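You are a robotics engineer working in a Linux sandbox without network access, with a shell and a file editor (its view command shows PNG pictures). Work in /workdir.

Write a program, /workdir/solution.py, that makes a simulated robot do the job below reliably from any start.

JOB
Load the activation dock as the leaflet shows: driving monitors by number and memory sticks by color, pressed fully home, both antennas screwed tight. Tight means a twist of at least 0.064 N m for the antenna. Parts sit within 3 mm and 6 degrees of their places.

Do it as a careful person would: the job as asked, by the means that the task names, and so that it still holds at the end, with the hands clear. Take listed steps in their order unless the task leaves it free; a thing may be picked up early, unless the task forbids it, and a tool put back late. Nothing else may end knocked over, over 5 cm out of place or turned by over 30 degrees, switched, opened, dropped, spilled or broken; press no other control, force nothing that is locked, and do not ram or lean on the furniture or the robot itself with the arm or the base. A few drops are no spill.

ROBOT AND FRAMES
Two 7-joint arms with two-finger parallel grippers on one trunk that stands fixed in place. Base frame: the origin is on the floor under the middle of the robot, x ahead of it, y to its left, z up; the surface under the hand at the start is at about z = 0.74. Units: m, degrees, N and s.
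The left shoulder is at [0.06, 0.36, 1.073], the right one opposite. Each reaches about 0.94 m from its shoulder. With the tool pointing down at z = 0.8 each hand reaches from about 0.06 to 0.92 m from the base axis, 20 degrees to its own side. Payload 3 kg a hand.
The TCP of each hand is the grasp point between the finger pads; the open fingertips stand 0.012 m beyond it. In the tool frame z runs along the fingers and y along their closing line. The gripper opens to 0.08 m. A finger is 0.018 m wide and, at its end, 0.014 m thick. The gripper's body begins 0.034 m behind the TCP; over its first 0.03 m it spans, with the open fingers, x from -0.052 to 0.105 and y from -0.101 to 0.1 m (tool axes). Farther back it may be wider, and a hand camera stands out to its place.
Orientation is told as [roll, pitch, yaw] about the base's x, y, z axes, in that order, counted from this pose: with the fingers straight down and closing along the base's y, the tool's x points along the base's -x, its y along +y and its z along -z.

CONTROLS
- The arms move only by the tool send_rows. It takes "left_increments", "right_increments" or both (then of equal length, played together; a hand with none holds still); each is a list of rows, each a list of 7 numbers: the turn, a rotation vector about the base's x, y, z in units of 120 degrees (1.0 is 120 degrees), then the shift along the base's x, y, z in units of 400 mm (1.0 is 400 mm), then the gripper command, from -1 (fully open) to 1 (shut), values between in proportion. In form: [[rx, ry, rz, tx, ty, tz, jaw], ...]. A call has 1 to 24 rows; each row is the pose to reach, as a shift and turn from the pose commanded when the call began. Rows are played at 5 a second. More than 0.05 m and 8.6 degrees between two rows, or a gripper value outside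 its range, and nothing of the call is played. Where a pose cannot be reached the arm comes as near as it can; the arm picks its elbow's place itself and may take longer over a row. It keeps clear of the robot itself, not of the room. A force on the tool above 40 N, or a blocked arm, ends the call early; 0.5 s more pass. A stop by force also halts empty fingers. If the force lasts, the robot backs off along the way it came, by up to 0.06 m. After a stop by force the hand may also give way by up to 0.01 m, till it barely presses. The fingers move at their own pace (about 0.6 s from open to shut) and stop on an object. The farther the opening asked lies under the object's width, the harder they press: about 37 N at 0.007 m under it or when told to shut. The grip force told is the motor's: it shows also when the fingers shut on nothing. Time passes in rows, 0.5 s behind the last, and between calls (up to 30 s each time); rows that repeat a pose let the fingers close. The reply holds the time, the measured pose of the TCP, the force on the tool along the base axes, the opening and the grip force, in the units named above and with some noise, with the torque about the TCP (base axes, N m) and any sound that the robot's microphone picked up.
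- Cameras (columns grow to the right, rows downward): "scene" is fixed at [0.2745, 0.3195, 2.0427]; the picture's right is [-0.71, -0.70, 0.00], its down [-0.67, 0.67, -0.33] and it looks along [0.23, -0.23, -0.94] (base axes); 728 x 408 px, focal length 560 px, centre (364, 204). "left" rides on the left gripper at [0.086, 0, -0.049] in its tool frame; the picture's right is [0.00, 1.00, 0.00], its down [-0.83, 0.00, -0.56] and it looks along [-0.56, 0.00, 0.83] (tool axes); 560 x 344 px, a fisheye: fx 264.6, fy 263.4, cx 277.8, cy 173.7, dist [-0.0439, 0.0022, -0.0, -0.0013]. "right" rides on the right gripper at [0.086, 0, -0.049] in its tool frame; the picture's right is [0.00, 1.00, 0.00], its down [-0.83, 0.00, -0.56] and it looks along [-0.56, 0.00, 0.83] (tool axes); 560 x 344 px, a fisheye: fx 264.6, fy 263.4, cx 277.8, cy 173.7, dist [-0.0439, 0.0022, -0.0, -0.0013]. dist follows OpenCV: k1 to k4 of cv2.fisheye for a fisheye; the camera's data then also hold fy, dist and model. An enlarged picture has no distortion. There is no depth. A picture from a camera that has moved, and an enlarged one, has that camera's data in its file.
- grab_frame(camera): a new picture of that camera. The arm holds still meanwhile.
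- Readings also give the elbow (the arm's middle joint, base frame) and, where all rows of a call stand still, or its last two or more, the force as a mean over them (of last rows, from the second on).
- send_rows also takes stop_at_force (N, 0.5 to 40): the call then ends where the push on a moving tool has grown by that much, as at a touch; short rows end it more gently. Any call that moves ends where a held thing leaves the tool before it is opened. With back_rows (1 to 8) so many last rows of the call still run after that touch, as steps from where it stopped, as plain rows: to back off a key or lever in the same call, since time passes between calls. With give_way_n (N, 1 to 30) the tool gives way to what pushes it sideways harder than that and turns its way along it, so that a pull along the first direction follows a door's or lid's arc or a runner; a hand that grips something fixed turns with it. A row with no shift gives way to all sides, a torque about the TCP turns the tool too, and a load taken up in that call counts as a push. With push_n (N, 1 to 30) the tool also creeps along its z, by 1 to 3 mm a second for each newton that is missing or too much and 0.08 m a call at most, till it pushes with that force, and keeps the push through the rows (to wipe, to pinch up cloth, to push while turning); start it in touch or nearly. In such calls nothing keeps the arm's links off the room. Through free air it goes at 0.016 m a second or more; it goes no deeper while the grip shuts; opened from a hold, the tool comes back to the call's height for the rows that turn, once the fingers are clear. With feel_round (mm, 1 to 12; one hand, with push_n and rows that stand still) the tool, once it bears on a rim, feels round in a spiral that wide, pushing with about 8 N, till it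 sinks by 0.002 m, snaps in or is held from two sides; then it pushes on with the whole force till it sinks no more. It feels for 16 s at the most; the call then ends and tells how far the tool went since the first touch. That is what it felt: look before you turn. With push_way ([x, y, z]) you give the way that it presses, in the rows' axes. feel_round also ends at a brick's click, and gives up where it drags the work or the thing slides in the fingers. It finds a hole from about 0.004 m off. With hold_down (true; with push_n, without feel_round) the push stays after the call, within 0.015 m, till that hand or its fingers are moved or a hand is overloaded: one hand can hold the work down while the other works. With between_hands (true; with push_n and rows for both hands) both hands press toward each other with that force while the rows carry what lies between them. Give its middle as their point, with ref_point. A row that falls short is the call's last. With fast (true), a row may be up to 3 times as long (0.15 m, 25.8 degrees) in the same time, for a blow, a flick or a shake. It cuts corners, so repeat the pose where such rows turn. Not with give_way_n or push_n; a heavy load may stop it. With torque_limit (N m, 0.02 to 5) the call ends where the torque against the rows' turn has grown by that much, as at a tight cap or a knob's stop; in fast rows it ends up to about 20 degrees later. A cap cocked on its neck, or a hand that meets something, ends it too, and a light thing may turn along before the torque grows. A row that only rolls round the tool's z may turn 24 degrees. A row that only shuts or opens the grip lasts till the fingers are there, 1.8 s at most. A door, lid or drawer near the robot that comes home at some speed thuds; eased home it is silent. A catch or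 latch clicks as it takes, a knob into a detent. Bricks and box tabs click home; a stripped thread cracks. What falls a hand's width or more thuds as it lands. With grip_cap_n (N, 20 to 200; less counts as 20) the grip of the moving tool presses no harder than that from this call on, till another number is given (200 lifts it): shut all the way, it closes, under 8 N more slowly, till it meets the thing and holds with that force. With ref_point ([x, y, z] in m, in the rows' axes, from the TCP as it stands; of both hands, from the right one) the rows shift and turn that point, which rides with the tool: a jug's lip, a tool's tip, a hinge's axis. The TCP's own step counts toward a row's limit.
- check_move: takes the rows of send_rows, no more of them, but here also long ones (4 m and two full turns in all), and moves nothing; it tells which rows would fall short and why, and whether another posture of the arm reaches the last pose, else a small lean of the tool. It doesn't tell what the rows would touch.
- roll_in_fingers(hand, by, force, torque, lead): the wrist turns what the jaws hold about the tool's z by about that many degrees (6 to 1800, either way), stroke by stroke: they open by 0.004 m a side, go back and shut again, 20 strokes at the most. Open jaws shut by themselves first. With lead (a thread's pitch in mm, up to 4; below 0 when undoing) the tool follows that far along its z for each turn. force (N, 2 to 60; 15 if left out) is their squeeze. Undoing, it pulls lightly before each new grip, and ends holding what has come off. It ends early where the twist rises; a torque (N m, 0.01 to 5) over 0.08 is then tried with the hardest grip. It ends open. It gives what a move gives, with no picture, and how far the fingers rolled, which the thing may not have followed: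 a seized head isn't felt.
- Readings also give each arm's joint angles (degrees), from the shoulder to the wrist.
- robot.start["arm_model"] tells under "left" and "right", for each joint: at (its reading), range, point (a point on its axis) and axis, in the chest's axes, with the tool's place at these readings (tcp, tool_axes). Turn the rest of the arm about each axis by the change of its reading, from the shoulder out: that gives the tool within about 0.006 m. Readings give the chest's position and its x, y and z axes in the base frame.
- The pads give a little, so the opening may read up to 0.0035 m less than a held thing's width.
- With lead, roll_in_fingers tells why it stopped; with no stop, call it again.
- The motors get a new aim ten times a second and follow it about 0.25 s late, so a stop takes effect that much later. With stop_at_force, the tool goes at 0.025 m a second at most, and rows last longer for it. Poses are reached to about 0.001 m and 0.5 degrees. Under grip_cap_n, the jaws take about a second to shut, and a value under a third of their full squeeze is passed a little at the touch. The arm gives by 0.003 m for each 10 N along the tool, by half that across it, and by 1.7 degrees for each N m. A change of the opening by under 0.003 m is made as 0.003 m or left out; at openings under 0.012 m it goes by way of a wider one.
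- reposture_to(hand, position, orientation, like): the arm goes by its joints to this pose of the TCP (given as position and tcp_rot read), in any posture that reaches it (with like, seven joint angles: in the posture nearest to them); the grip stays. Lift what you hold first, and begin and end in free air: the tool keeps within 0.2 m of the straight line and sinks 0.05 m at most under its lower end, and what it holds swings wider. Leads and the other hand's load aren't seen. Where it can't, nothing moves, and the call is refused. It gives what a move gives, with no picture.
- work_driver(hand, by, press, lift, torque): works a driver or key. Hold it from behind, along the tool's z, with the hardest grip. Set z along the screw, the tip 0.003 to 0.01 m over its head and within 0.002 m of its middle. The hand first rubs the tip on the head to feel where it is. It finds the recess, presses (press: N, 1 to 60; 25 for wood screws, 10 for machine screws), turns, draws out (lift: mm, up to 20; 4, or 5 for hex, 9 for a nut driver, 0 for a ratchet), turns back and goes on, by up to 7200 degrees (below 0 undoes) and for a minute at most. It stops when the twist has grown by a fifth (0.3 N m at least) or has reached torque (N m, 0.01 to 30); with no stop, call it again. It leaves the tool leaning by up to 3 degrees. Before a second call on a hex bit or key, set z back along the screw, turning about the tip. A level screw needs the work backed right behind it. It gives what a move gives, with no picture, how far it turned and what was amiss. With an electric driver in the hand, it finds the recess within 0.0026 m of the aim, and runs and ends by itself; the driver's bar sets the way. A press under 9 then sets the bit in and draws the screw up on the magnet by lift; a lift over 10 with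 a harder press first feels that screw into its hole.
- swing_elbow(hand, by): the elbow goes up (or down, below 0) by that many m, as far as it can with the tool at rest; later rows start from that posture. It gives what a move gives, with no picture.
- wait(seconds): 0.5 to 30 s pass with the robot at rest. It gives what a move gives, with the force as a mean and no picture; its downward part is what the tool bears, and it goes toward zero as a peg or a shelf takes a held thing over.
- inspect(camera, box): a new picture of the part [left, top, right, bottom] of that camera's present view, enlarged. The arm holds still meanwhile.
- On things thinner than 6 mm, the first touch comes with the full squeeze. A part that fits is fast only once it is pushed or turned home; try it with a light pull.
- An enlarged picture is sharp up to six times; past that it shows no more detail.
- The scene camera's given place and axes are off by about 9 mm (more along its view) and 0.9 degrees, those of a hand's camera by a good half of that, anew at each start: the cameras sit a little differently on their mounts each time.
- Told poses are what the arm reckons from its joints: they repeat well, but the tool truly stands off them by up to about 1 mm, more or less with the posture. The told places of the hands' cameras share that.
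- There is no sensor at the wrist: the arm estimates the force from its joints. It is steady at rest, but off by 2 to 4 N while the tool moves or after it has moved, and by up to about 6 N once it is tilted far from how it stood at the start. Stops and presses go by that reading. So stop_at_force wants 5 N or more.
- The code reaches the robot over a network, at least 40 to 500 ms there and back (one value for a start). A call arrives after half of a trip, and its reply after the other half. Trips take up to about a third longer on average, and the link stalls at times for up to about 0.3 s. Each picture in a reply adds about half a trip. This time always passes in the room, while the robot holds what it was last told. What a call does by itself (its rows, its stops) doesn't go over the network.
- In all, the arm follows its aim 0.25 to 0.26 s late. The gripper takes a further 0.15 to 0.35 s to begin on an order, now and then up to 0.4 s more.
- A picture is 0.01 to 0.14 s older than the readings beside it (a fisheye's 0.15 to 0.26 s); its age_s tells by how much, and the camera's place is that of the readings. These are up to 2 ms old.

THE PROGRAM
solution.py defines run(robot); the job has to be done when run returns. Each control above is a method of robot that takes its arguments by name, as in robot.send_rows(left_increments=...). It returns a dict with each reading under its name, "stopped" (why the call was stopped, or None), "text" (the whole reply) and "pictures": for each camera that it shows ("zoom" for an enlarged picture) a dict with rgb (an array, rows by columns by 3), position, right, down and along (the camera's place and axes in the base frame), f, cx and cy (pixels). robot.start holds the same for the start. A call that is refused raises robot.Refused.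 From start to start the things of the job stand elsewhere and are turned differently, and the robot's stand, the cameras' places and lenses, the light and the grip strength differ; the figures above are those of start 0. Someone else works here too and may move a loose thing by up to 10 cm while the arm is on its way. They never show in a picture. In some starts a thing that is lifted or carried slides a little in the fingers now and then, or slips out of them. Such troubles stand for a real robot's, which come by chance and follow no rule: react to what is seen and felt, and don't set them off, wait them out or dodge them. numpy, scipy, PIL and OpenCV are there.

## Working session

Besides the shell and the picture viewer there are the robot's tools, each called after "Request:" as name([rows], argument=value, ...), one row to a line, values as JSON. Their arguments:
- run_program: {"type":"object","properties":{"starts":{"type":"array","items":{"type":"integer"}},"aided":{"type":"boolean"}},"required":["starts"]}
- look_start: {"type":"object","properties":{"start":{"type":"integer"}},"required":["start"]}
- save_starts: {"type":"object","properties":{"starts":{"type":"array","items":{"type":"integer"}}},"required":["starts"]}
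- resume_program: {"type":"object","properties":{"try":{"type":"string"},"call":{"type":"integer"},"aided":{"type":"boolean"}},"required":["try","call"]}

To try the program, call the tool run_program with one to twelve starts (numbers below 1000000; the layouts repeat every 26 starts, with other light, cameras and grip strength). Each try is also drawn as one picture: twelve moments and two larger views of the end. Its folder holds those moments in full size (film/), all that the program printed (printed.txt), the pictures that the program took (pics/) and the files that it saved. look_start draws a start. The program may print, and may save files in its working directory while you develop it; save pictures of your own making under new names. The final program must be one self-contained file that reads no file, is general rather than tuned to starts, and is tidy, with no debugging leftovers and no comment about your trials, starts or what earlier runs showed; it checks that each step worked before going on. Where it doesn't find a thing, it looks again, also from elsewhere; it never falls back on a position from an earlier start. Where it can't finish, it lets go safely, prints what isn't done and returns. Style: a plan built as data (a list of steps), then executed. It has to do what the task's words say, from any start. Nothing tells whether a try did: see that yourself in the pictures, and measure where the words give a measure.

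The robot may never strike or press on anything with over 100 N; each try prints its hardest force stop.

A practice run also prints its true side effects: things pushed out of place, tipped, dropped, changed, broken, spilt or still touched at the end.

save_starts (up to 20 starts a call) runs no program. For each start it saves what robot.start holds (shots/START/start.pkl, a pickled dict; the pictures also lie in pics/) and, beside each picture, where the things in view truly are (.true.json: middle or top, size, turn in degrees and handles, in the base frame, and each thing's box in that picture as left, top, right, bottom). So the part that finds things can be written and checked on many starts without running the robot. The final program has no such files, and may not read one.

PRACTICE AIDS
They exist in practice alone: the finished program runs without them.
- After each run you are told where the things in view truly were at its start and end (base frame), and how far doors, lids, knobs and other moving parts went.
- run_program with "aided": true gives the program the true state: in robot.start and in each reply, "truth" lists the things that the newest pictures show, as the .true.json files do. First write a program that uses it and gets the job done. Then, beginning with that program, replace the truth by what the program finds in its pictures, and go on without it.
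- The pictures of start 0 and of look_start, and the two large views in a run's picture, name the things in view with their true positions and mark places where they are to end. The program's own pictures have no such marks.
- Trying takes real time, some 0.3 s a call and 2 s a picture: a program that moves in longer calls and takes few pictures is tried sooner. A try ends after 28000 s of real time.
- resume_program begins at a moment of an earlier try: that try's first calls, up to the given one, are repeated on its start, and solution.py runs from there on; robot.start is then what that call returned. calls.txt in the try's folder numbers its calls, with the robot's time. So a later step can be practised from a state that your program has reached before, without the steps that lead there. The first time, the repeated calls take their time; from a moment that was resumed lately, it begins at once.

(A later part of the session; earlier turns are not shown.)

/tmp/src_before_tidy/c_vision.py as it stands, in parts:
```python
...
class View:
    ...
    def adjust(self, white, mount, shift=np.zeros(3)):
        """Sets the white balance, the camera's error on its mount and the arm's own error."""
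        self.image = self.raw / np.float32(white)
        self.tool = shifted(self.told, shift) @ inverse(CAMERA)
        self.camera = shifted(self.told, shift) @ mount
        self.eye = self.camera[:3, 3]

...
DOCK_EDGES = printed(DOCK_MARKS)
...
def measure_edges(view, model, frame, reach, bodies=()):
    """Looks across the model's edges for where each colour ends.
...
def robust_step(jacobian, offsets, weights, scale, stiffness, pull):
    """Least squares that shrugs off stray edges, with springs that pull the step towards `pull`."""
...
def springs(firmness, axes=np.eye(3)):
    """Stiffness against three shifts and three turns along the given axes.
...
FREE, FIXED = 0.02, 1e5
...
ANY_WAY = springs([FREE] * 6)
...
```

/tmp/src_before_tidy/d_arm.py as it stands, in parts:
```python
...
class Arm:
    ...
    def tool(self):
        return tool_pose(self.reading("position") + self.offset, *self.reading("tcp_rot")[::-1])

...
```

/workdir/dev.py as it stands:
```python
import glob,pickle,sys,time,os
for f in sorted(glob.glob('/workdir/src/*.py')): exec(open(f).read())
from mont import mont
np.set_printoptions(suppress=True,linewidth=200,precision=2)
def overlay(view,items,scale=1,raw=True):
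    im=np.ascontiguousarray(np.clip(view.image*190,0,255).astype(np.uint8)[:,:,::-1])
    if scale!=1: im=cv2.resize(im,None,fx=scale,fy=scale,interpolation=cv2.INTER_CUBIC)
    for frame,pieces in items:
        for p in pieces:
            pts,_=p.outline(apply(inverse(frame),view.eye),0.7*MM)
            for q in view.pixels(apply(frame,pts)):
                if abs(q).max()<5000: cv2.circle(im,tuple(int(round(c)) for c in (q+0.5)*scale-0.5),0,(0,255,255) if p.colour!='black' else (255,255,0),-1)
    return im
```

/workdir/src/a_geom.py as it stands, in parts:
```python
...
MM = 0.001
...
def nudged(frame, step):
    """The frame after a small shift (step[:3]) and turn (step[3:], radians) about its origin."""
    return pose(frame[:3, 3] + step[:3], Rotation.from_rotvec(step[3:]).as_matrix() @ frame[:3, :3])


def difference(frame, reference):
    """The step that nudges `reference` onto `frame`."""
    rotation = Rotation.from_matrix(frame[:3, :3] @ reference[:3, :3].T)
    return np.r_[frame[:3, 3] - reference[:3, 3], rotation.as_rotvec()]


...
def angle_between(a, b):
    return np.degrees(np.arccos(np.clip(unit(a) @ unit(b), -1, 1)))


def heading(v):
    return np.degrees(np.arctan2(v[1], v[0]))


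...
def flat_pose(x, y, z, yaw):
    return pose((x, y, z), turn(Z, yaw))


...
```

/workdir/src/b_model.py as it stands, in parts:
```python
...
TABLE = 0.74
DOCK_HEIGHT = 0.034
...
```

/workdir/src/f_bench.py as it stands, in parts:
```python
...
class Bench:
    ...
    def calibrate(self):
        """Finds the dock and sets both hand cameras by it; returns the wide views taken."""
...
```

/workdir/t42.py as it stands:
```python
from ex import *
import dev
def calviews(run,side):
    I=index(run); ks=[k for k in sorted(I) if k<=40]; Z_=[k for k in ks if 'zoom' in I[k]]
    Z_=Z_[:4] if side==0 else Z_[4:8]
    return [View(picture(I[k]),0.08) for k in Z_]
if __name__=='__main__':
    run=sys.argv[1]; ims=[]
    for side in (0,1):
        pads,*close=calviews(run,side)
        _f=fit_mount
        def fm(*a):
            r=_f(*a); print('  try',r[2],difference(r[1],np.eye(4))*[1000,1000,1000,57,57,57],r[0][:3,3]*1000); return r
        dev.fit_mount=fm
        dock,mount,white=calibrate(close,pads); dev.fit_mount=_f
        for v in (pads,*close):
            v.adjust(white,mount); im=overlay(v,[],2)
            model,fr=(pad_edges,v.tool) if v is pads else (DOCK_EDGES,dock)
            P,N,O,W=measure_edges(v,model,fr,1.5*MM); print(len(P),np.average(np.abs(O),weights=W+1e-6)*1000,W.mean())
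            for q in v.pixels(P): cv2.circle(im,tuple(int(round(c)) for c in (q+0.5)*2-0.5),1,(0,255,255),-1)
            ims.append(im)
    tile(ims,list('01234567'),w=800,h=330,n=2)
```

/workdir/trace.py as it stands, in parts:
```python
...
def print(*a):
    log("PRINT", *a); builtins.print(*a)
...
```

View /workdir/v/a.png

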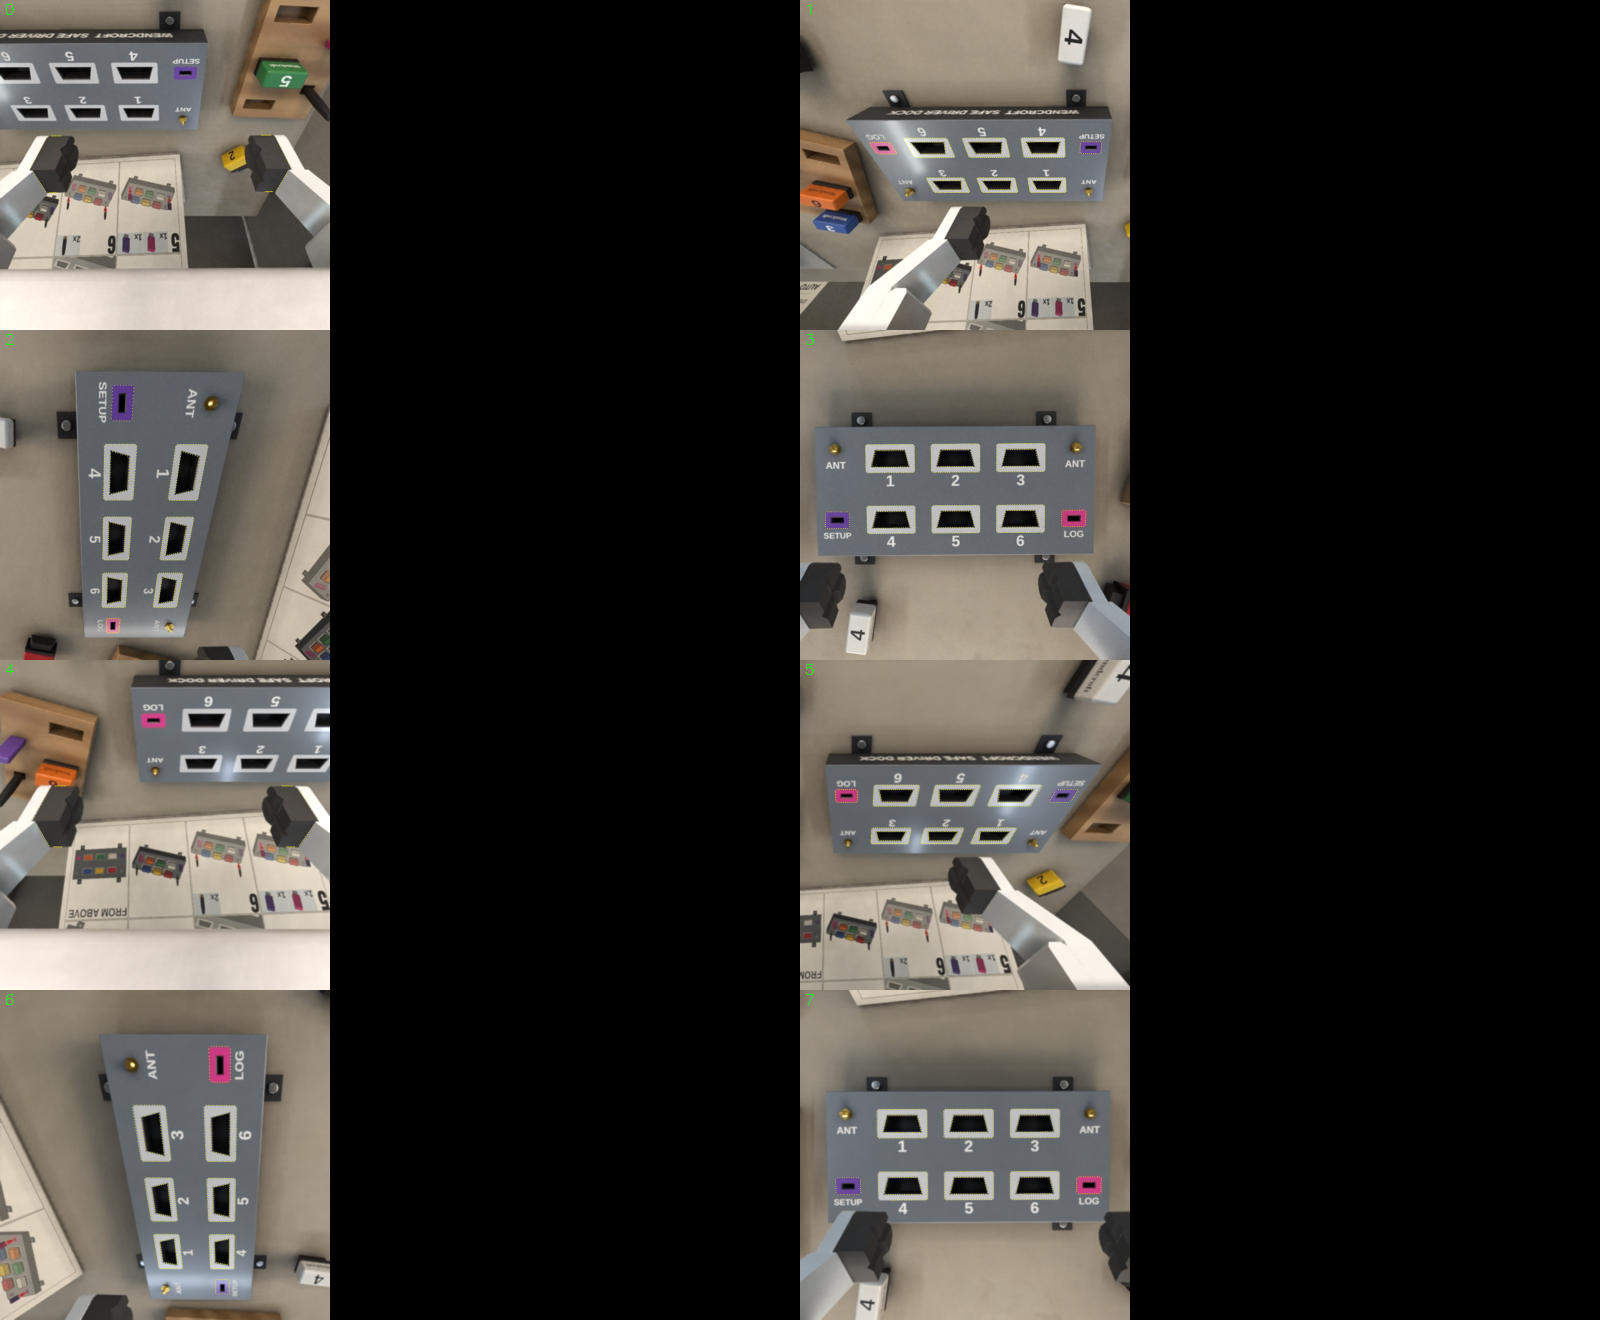

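```bash
cd /workdir && cat > t43.py <<'E'
from t42 import *
def fit2(dock_views,pad_view,dock,mount,white,zs,fs,tilts=1e4,padw=10):
    st=np.zeros((13,13)); st[:6,:6]=springs([FREE,FREE,zs,tilts,tilts,FREE]); st[6:12,6:12]=ANY_WAY; st[12,12]=fs*0.1**2; k=1.0
    f0=[v.lens['f'] for v in (pad_view,*dock_views)]
    for reach in np.array([4,2.5,1.5,1.2,1.2])*MM:
        rows=[]
        for v,f in zip((pad_view,*dock_views),f0):
            v.lens={**v.lens,'f':f*k}; v.lens.pop('fy',None); v.adjust(white,mount); on=v is not pad_view
            P,N,O,W=measure_edges(v,DOCK_EDGES,dock,reach) if on else measure_edges(v,pad_edges,v.tool,reach/2)
            ax=v.camera[:3,:3]; loc=(P-v.eye)@ax
            rows.append(np.c_[on*np.c_[N,np.cross(P-dock[:3,3],N)],-N@ax,-np.cross(P-v.eye,N)@ax,((N@ax)[:,:2]*loc[:,:2]).sum(1),O,W*(1 if on else padw)])
        S=np.vstack(rows); level=flat_pose(*dock[:2,3],TABLE+DOCK_HEIGHT,heading(dock[:3,0]))
        step=robust_step(S[:,:13],S[:,13],S[:,14],0.35*reach,st,np.r_[difference(level,dock),np.zeros(6),1-k])
        dock,mount,k=nudged(dock,step[:6]),mount@nudged(np.eye(4),step[6:12]),k*(1+step[12])
    for v,f in zip((pad_view,*dock_views),f0): v.lens={**v.lens,'f':f}
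    res=[np.average(np.abs(r[:,:13]@step-r[:,13]),weights=r[:,14]+1e-6)*1000 for r in rows]
    return f"dock {dock[:3,3]*1000} tilt{angle_between(dock[:3,2],Z):.2f} mount {difference(mount,np.eye(4))*[1000,1000,1000,57,57,57]} k={k:.4f} res {np.array(res)}"
if __name__=='__main__':
  for run in sys.argv[1:]:
    for side in (0,1):
        pads,*close=calviews(run,side); dock,mount,white=calibrate(close,pads); print(run,side,pads.lens['f'],[v.tool[:3,3].round(3) for v in close])
        for zs,fs in ((100,1e9),(FREE,1e9),(100,FREE),(FREE,FREE)): print('  ',zs,fs,fit2(close,pads,dock,mount,white,zs,fs))
E
python t43.py 029_start117 026_start100 026_start78 2>&1 | cut -c1-200; cat runs/029_start117/pics/000_right.json runs/029_start117/pics/000_left.json | tr -d ' \n'
```

```text
029_start117 0 367.3 [array([0.54, 0.1 , 0.92]), array([0.58, 0.03, 0.97]), array([0.61, 0.01, 0.95])]
   100 1000000000.0 dock [634.02  -5.88 774.17] tilt0.02 mount [ 1.38 -0.68 -1.88 -0.03  0.17  0.17] k=1.0000 res [0.06 0.11 0.14 0.12]
   0.02 1000000000.0 dock [633.82  -5.82 774.87] tilt0.02 mount [ 1.4  -0.91 -1.97 -0.13  0.15  0.15] k=1.0000 res [0.03 0.1  0.1  0.09]
   100 0.02 dock [634.    -5.89 774.08] tilt0.02 mount [ 1.41 -0.76 -2.23 -0.05  0.16  0.18] k=1.0027 res [0.04 0.11 0.13 0.1 ]
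   0.02 0.02 dock [633.75  -5.79 775.23] tilt0.02 mount [ 1.38 -0.95 -1.75 -0.16  0.15  0.13] k=0.9980 res [0.03 0.1  0.1  0.08]
029_start117 1 367.3 [array([ 0.54, -0.12,  0.92]), array([ 0.59, -0.05,  0.97]), array([ 0.62, -0.03,  0.96])]
   100 1000000000.0 dock [632.03  -3.88 773.97] tilt0.01 mount [-3.33  4.67  5.23 -0.49 -0.05  0.06] k=1.0000 res [0.08 0.36 0.25 0.15]
   0.02 1000000000.0 dock [632.08  -3.85 773.74] tilt0.01 mount [-3.34  4.72  5.23 -0.46 -0.05  0.05] k=1.0000 res [0.07 0.36 0.24 0.15]
   100 0.02 dock [632.03  -3.88 773.99] tilt0.01 mount [-3.33  4.68  5.29 -0.49 -0.05  0.06] k=0.9994 res [0.08 0.36 0.25 0.15]
   0.02 0.02 dock [632.11  -3.84 773.53] tilt0.01 mount [-3.34  4.75  5.14 -0.45 -0.06  0.04] k=1.0009 res [0.07 0.35 0.24 0.16]
026_start100 0 367.3 [array([0.67, 0.07, 0.92]), array([ 0.71, -0.  ,  0.97]), array([ 0.74, -0.03,  0.95])]
   100 1000000000.0 dock [732.55 -54.66 773.95] tilt0.01 mount [0.41 5.9  5.48 0.09 0.4  0.02] k=1.0000 res [0.05 0.1  0.08 0.07]
   0.02 1000000000.0 dock [732.59 -54.68 773.76] tilt0.01 mount [0.4  5.95 5.51 0.11 0.4  0.03] k=1.0000 res [0.04 0.09 0.08 0.07]
   100 0.02 dock [732.55 -54.66 773.96] tilt0.01 mount [0.4  5.91 5.53 0.09 0.4  0.02] k=0.9996 res [0.05 0.1  0.08 0.07]
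   0.02 0.02 dock [732.66 -54.71 773.36] tilt0.01 mount [0.41 5.99 5.3  0.14 0.41 0.05] k=1.0021 res [0.03 0.09 0.08 0.07]
026_start100 1 367.3 [array([ 0.64, -0.17,  0.92]), array([ 0.68, -0.1 ,  0.97]), array([ 0.71, -0.07,  0.95])]
   100 1000000000.0 dock [734.26 -54.68 774.26] tilt0.03 mount [-0.28  2.3   4.94  0.01  0.02  0.04] k=1.0000 res [0.11 0.2  0.16 0.18]
   0.02 1000000000.0 dock [733.91 -54.86 775.72] tilt0.02 mount [-0.29  1.87  4.77 -0.19  0.04  0.1 ] k=1.0000 res [0.05 0.14 0.07 0.08]
   100 0.02 dock [734.23 -54.7  774.08] tilt0.02 mount [-0.33  2.09  4.08 -0.04  0.02  0.02] k=1.0071 res [0.03 0.16 0.12 0.1 ]
   0.02 0.02 dock [733.96 -54.84 775.43] tilt0.02 mount [-0.29  1.89  4.6  -0.17  0.04  0.09] k=1.0016 res [0.04 0.14 0.07 0.08]
026_start78 0 367.3 [array([0.59, 0.21, 0.92]), array([0.63, 0.14, 0.97]), array([0.66, 0.12, 0.95])]
   100 1000000000.0 dock [683.57  94.63 774.15] tilt0.00 mount [-4.99  1.95  6.    0.39 -0.27  0.21] k=1.0000 res [0.07 0.1  0.11 0.1 ]
   0.02 1000000000.0 dock [683.43  94.69 774.69] tilt0.01 mount [-5.01  1.8   5.91  0.32 -0.27  0.17] k=1.0000 res [0.03 0.1  0.1  0.08]
   100 0.02 dock [683.56  94.63 774.01] tilt0.01 mount [-4.98  1.86  5.56  0.38 -0.27  0.21] k=1.0034 res [0.04 0.09 0.09 0.07]
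   0.02 0.02 dock [683.53  94.65 774.16] tilt0.01 mount [-4.99  1.84  5.62  0.36 -0.27  0.21] k=1.0028 res [0.03 0.09 0.09 0.07]
026_start78 1 367.3 [array([ 0.59, -0.02,  0.92]), array([0.63, 0.06, 0.97]), array([0.66, 0.07, 0.95])]
   100 1000000000.0 dock [683.51  97.29 774.24] tilt0.02 mount [ 0.18  1.03  1.87  0.03 -0.26 -0.04] k=1.0000 res [0.16 0.31 0.21 0.19]
   0.02 1000000000.0 dock [683.1   97.09 776.02] tilt0.02 mount [ 0.16  0.5   1.64 -0.21 -0.24  0.06] k=1.0000 res [0.08 0.22 0.11 0.1 ]
   100 0.02 dock [683.51  97.33 774.05] tilt0.01 mount [ 0.15  0.75  0.7  -0.04 -0.28 -0.03] k=1.0094 res [0.06 0.22 0.13 0.09]
   0.02 0.02 dock [683.28  97.2  775.12] tilt0.02 mount [ 0.16  0.59  1.14 -0.14 -0.26  0.02] k=1.0049 res [0.06 0.2  0.11 0.09]
{"position":[0.3859,-0.2908,1.0625],"right":[-0.0032,1.0,-0.0022],"down":[0.8271,0.0039,0.562],"along":[0.562,-0.0,-0.8271],"f":264.6,"cx":277.8,"cy":173.7,"fy":263.4,"dist":[-0.0439,0.0022,-0.0,-0.0013],"model":"fisheye","age_s":0.209}{"position":[0.5328,0.1248,1.0544],"right":[-0.0021,1.0,-0.0023],"down":[0.826,0.003,0.5637],"along":[0.5637,-0.0007,-0.826],"f":264.6,"cx":277.8,"cy":173.7,"fy":263.4,"dist":[-0.0439,0.0022,-0.0,-0.0013],"model":"fisheye","age_s":0.244}
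```

```bash
cd /workdir; ls; wc -l src/*.py; cat mk.sh
```

```text
__pycache__
ba.py
body.py
cols.py
data.py
dev.py
docks.json
docks.py
dv.py
ed.py
ex.py
fake.py
fitdims.py
harness.py
kin.py
lib0.py
mk.sh
mont.py
pc.py
pics
resume.py
runs
sh.sh
sheet.py
shots
solution.py
src
start0
state_5.pkl
t1.py
t10.py
t11.py
t12.py
t13.py
t14.py
t15.py
t16.py
t17.py
t18.py
t19.py
t2.py
t20.py
t21.py
t22.py
t23.py
t24.py
t25.py
t26.py
t27.py
t28.py
t29.py
t3.py
t30.py
t31.py
t32.py
t33.py
t34.py
t35.py
t36.py
t37.py
t38.py
t39.py
t4.py
t40.py
t41.py
t42.py
t43.py
t5.py
t6.py
t7.py
t8.py
t9.py
tr.py
trace.py
v
   185 src/a_geom.py
   132 src/b_model.py
   344 src/c_vision.py
   259 src/c_vision2.py
   303 src/d_arm.py
   329 src/e_plan.py
   280 src/f_bench.py
   353 src/g_job.py
  2185 total
#!/bin/bash
# mk.sh [extra files] : library + experiments
cat src/*.py $@ > solution.py
python -m py_compile solution.py && python -m pyflakes solution.py 2>/dev/null | head
```

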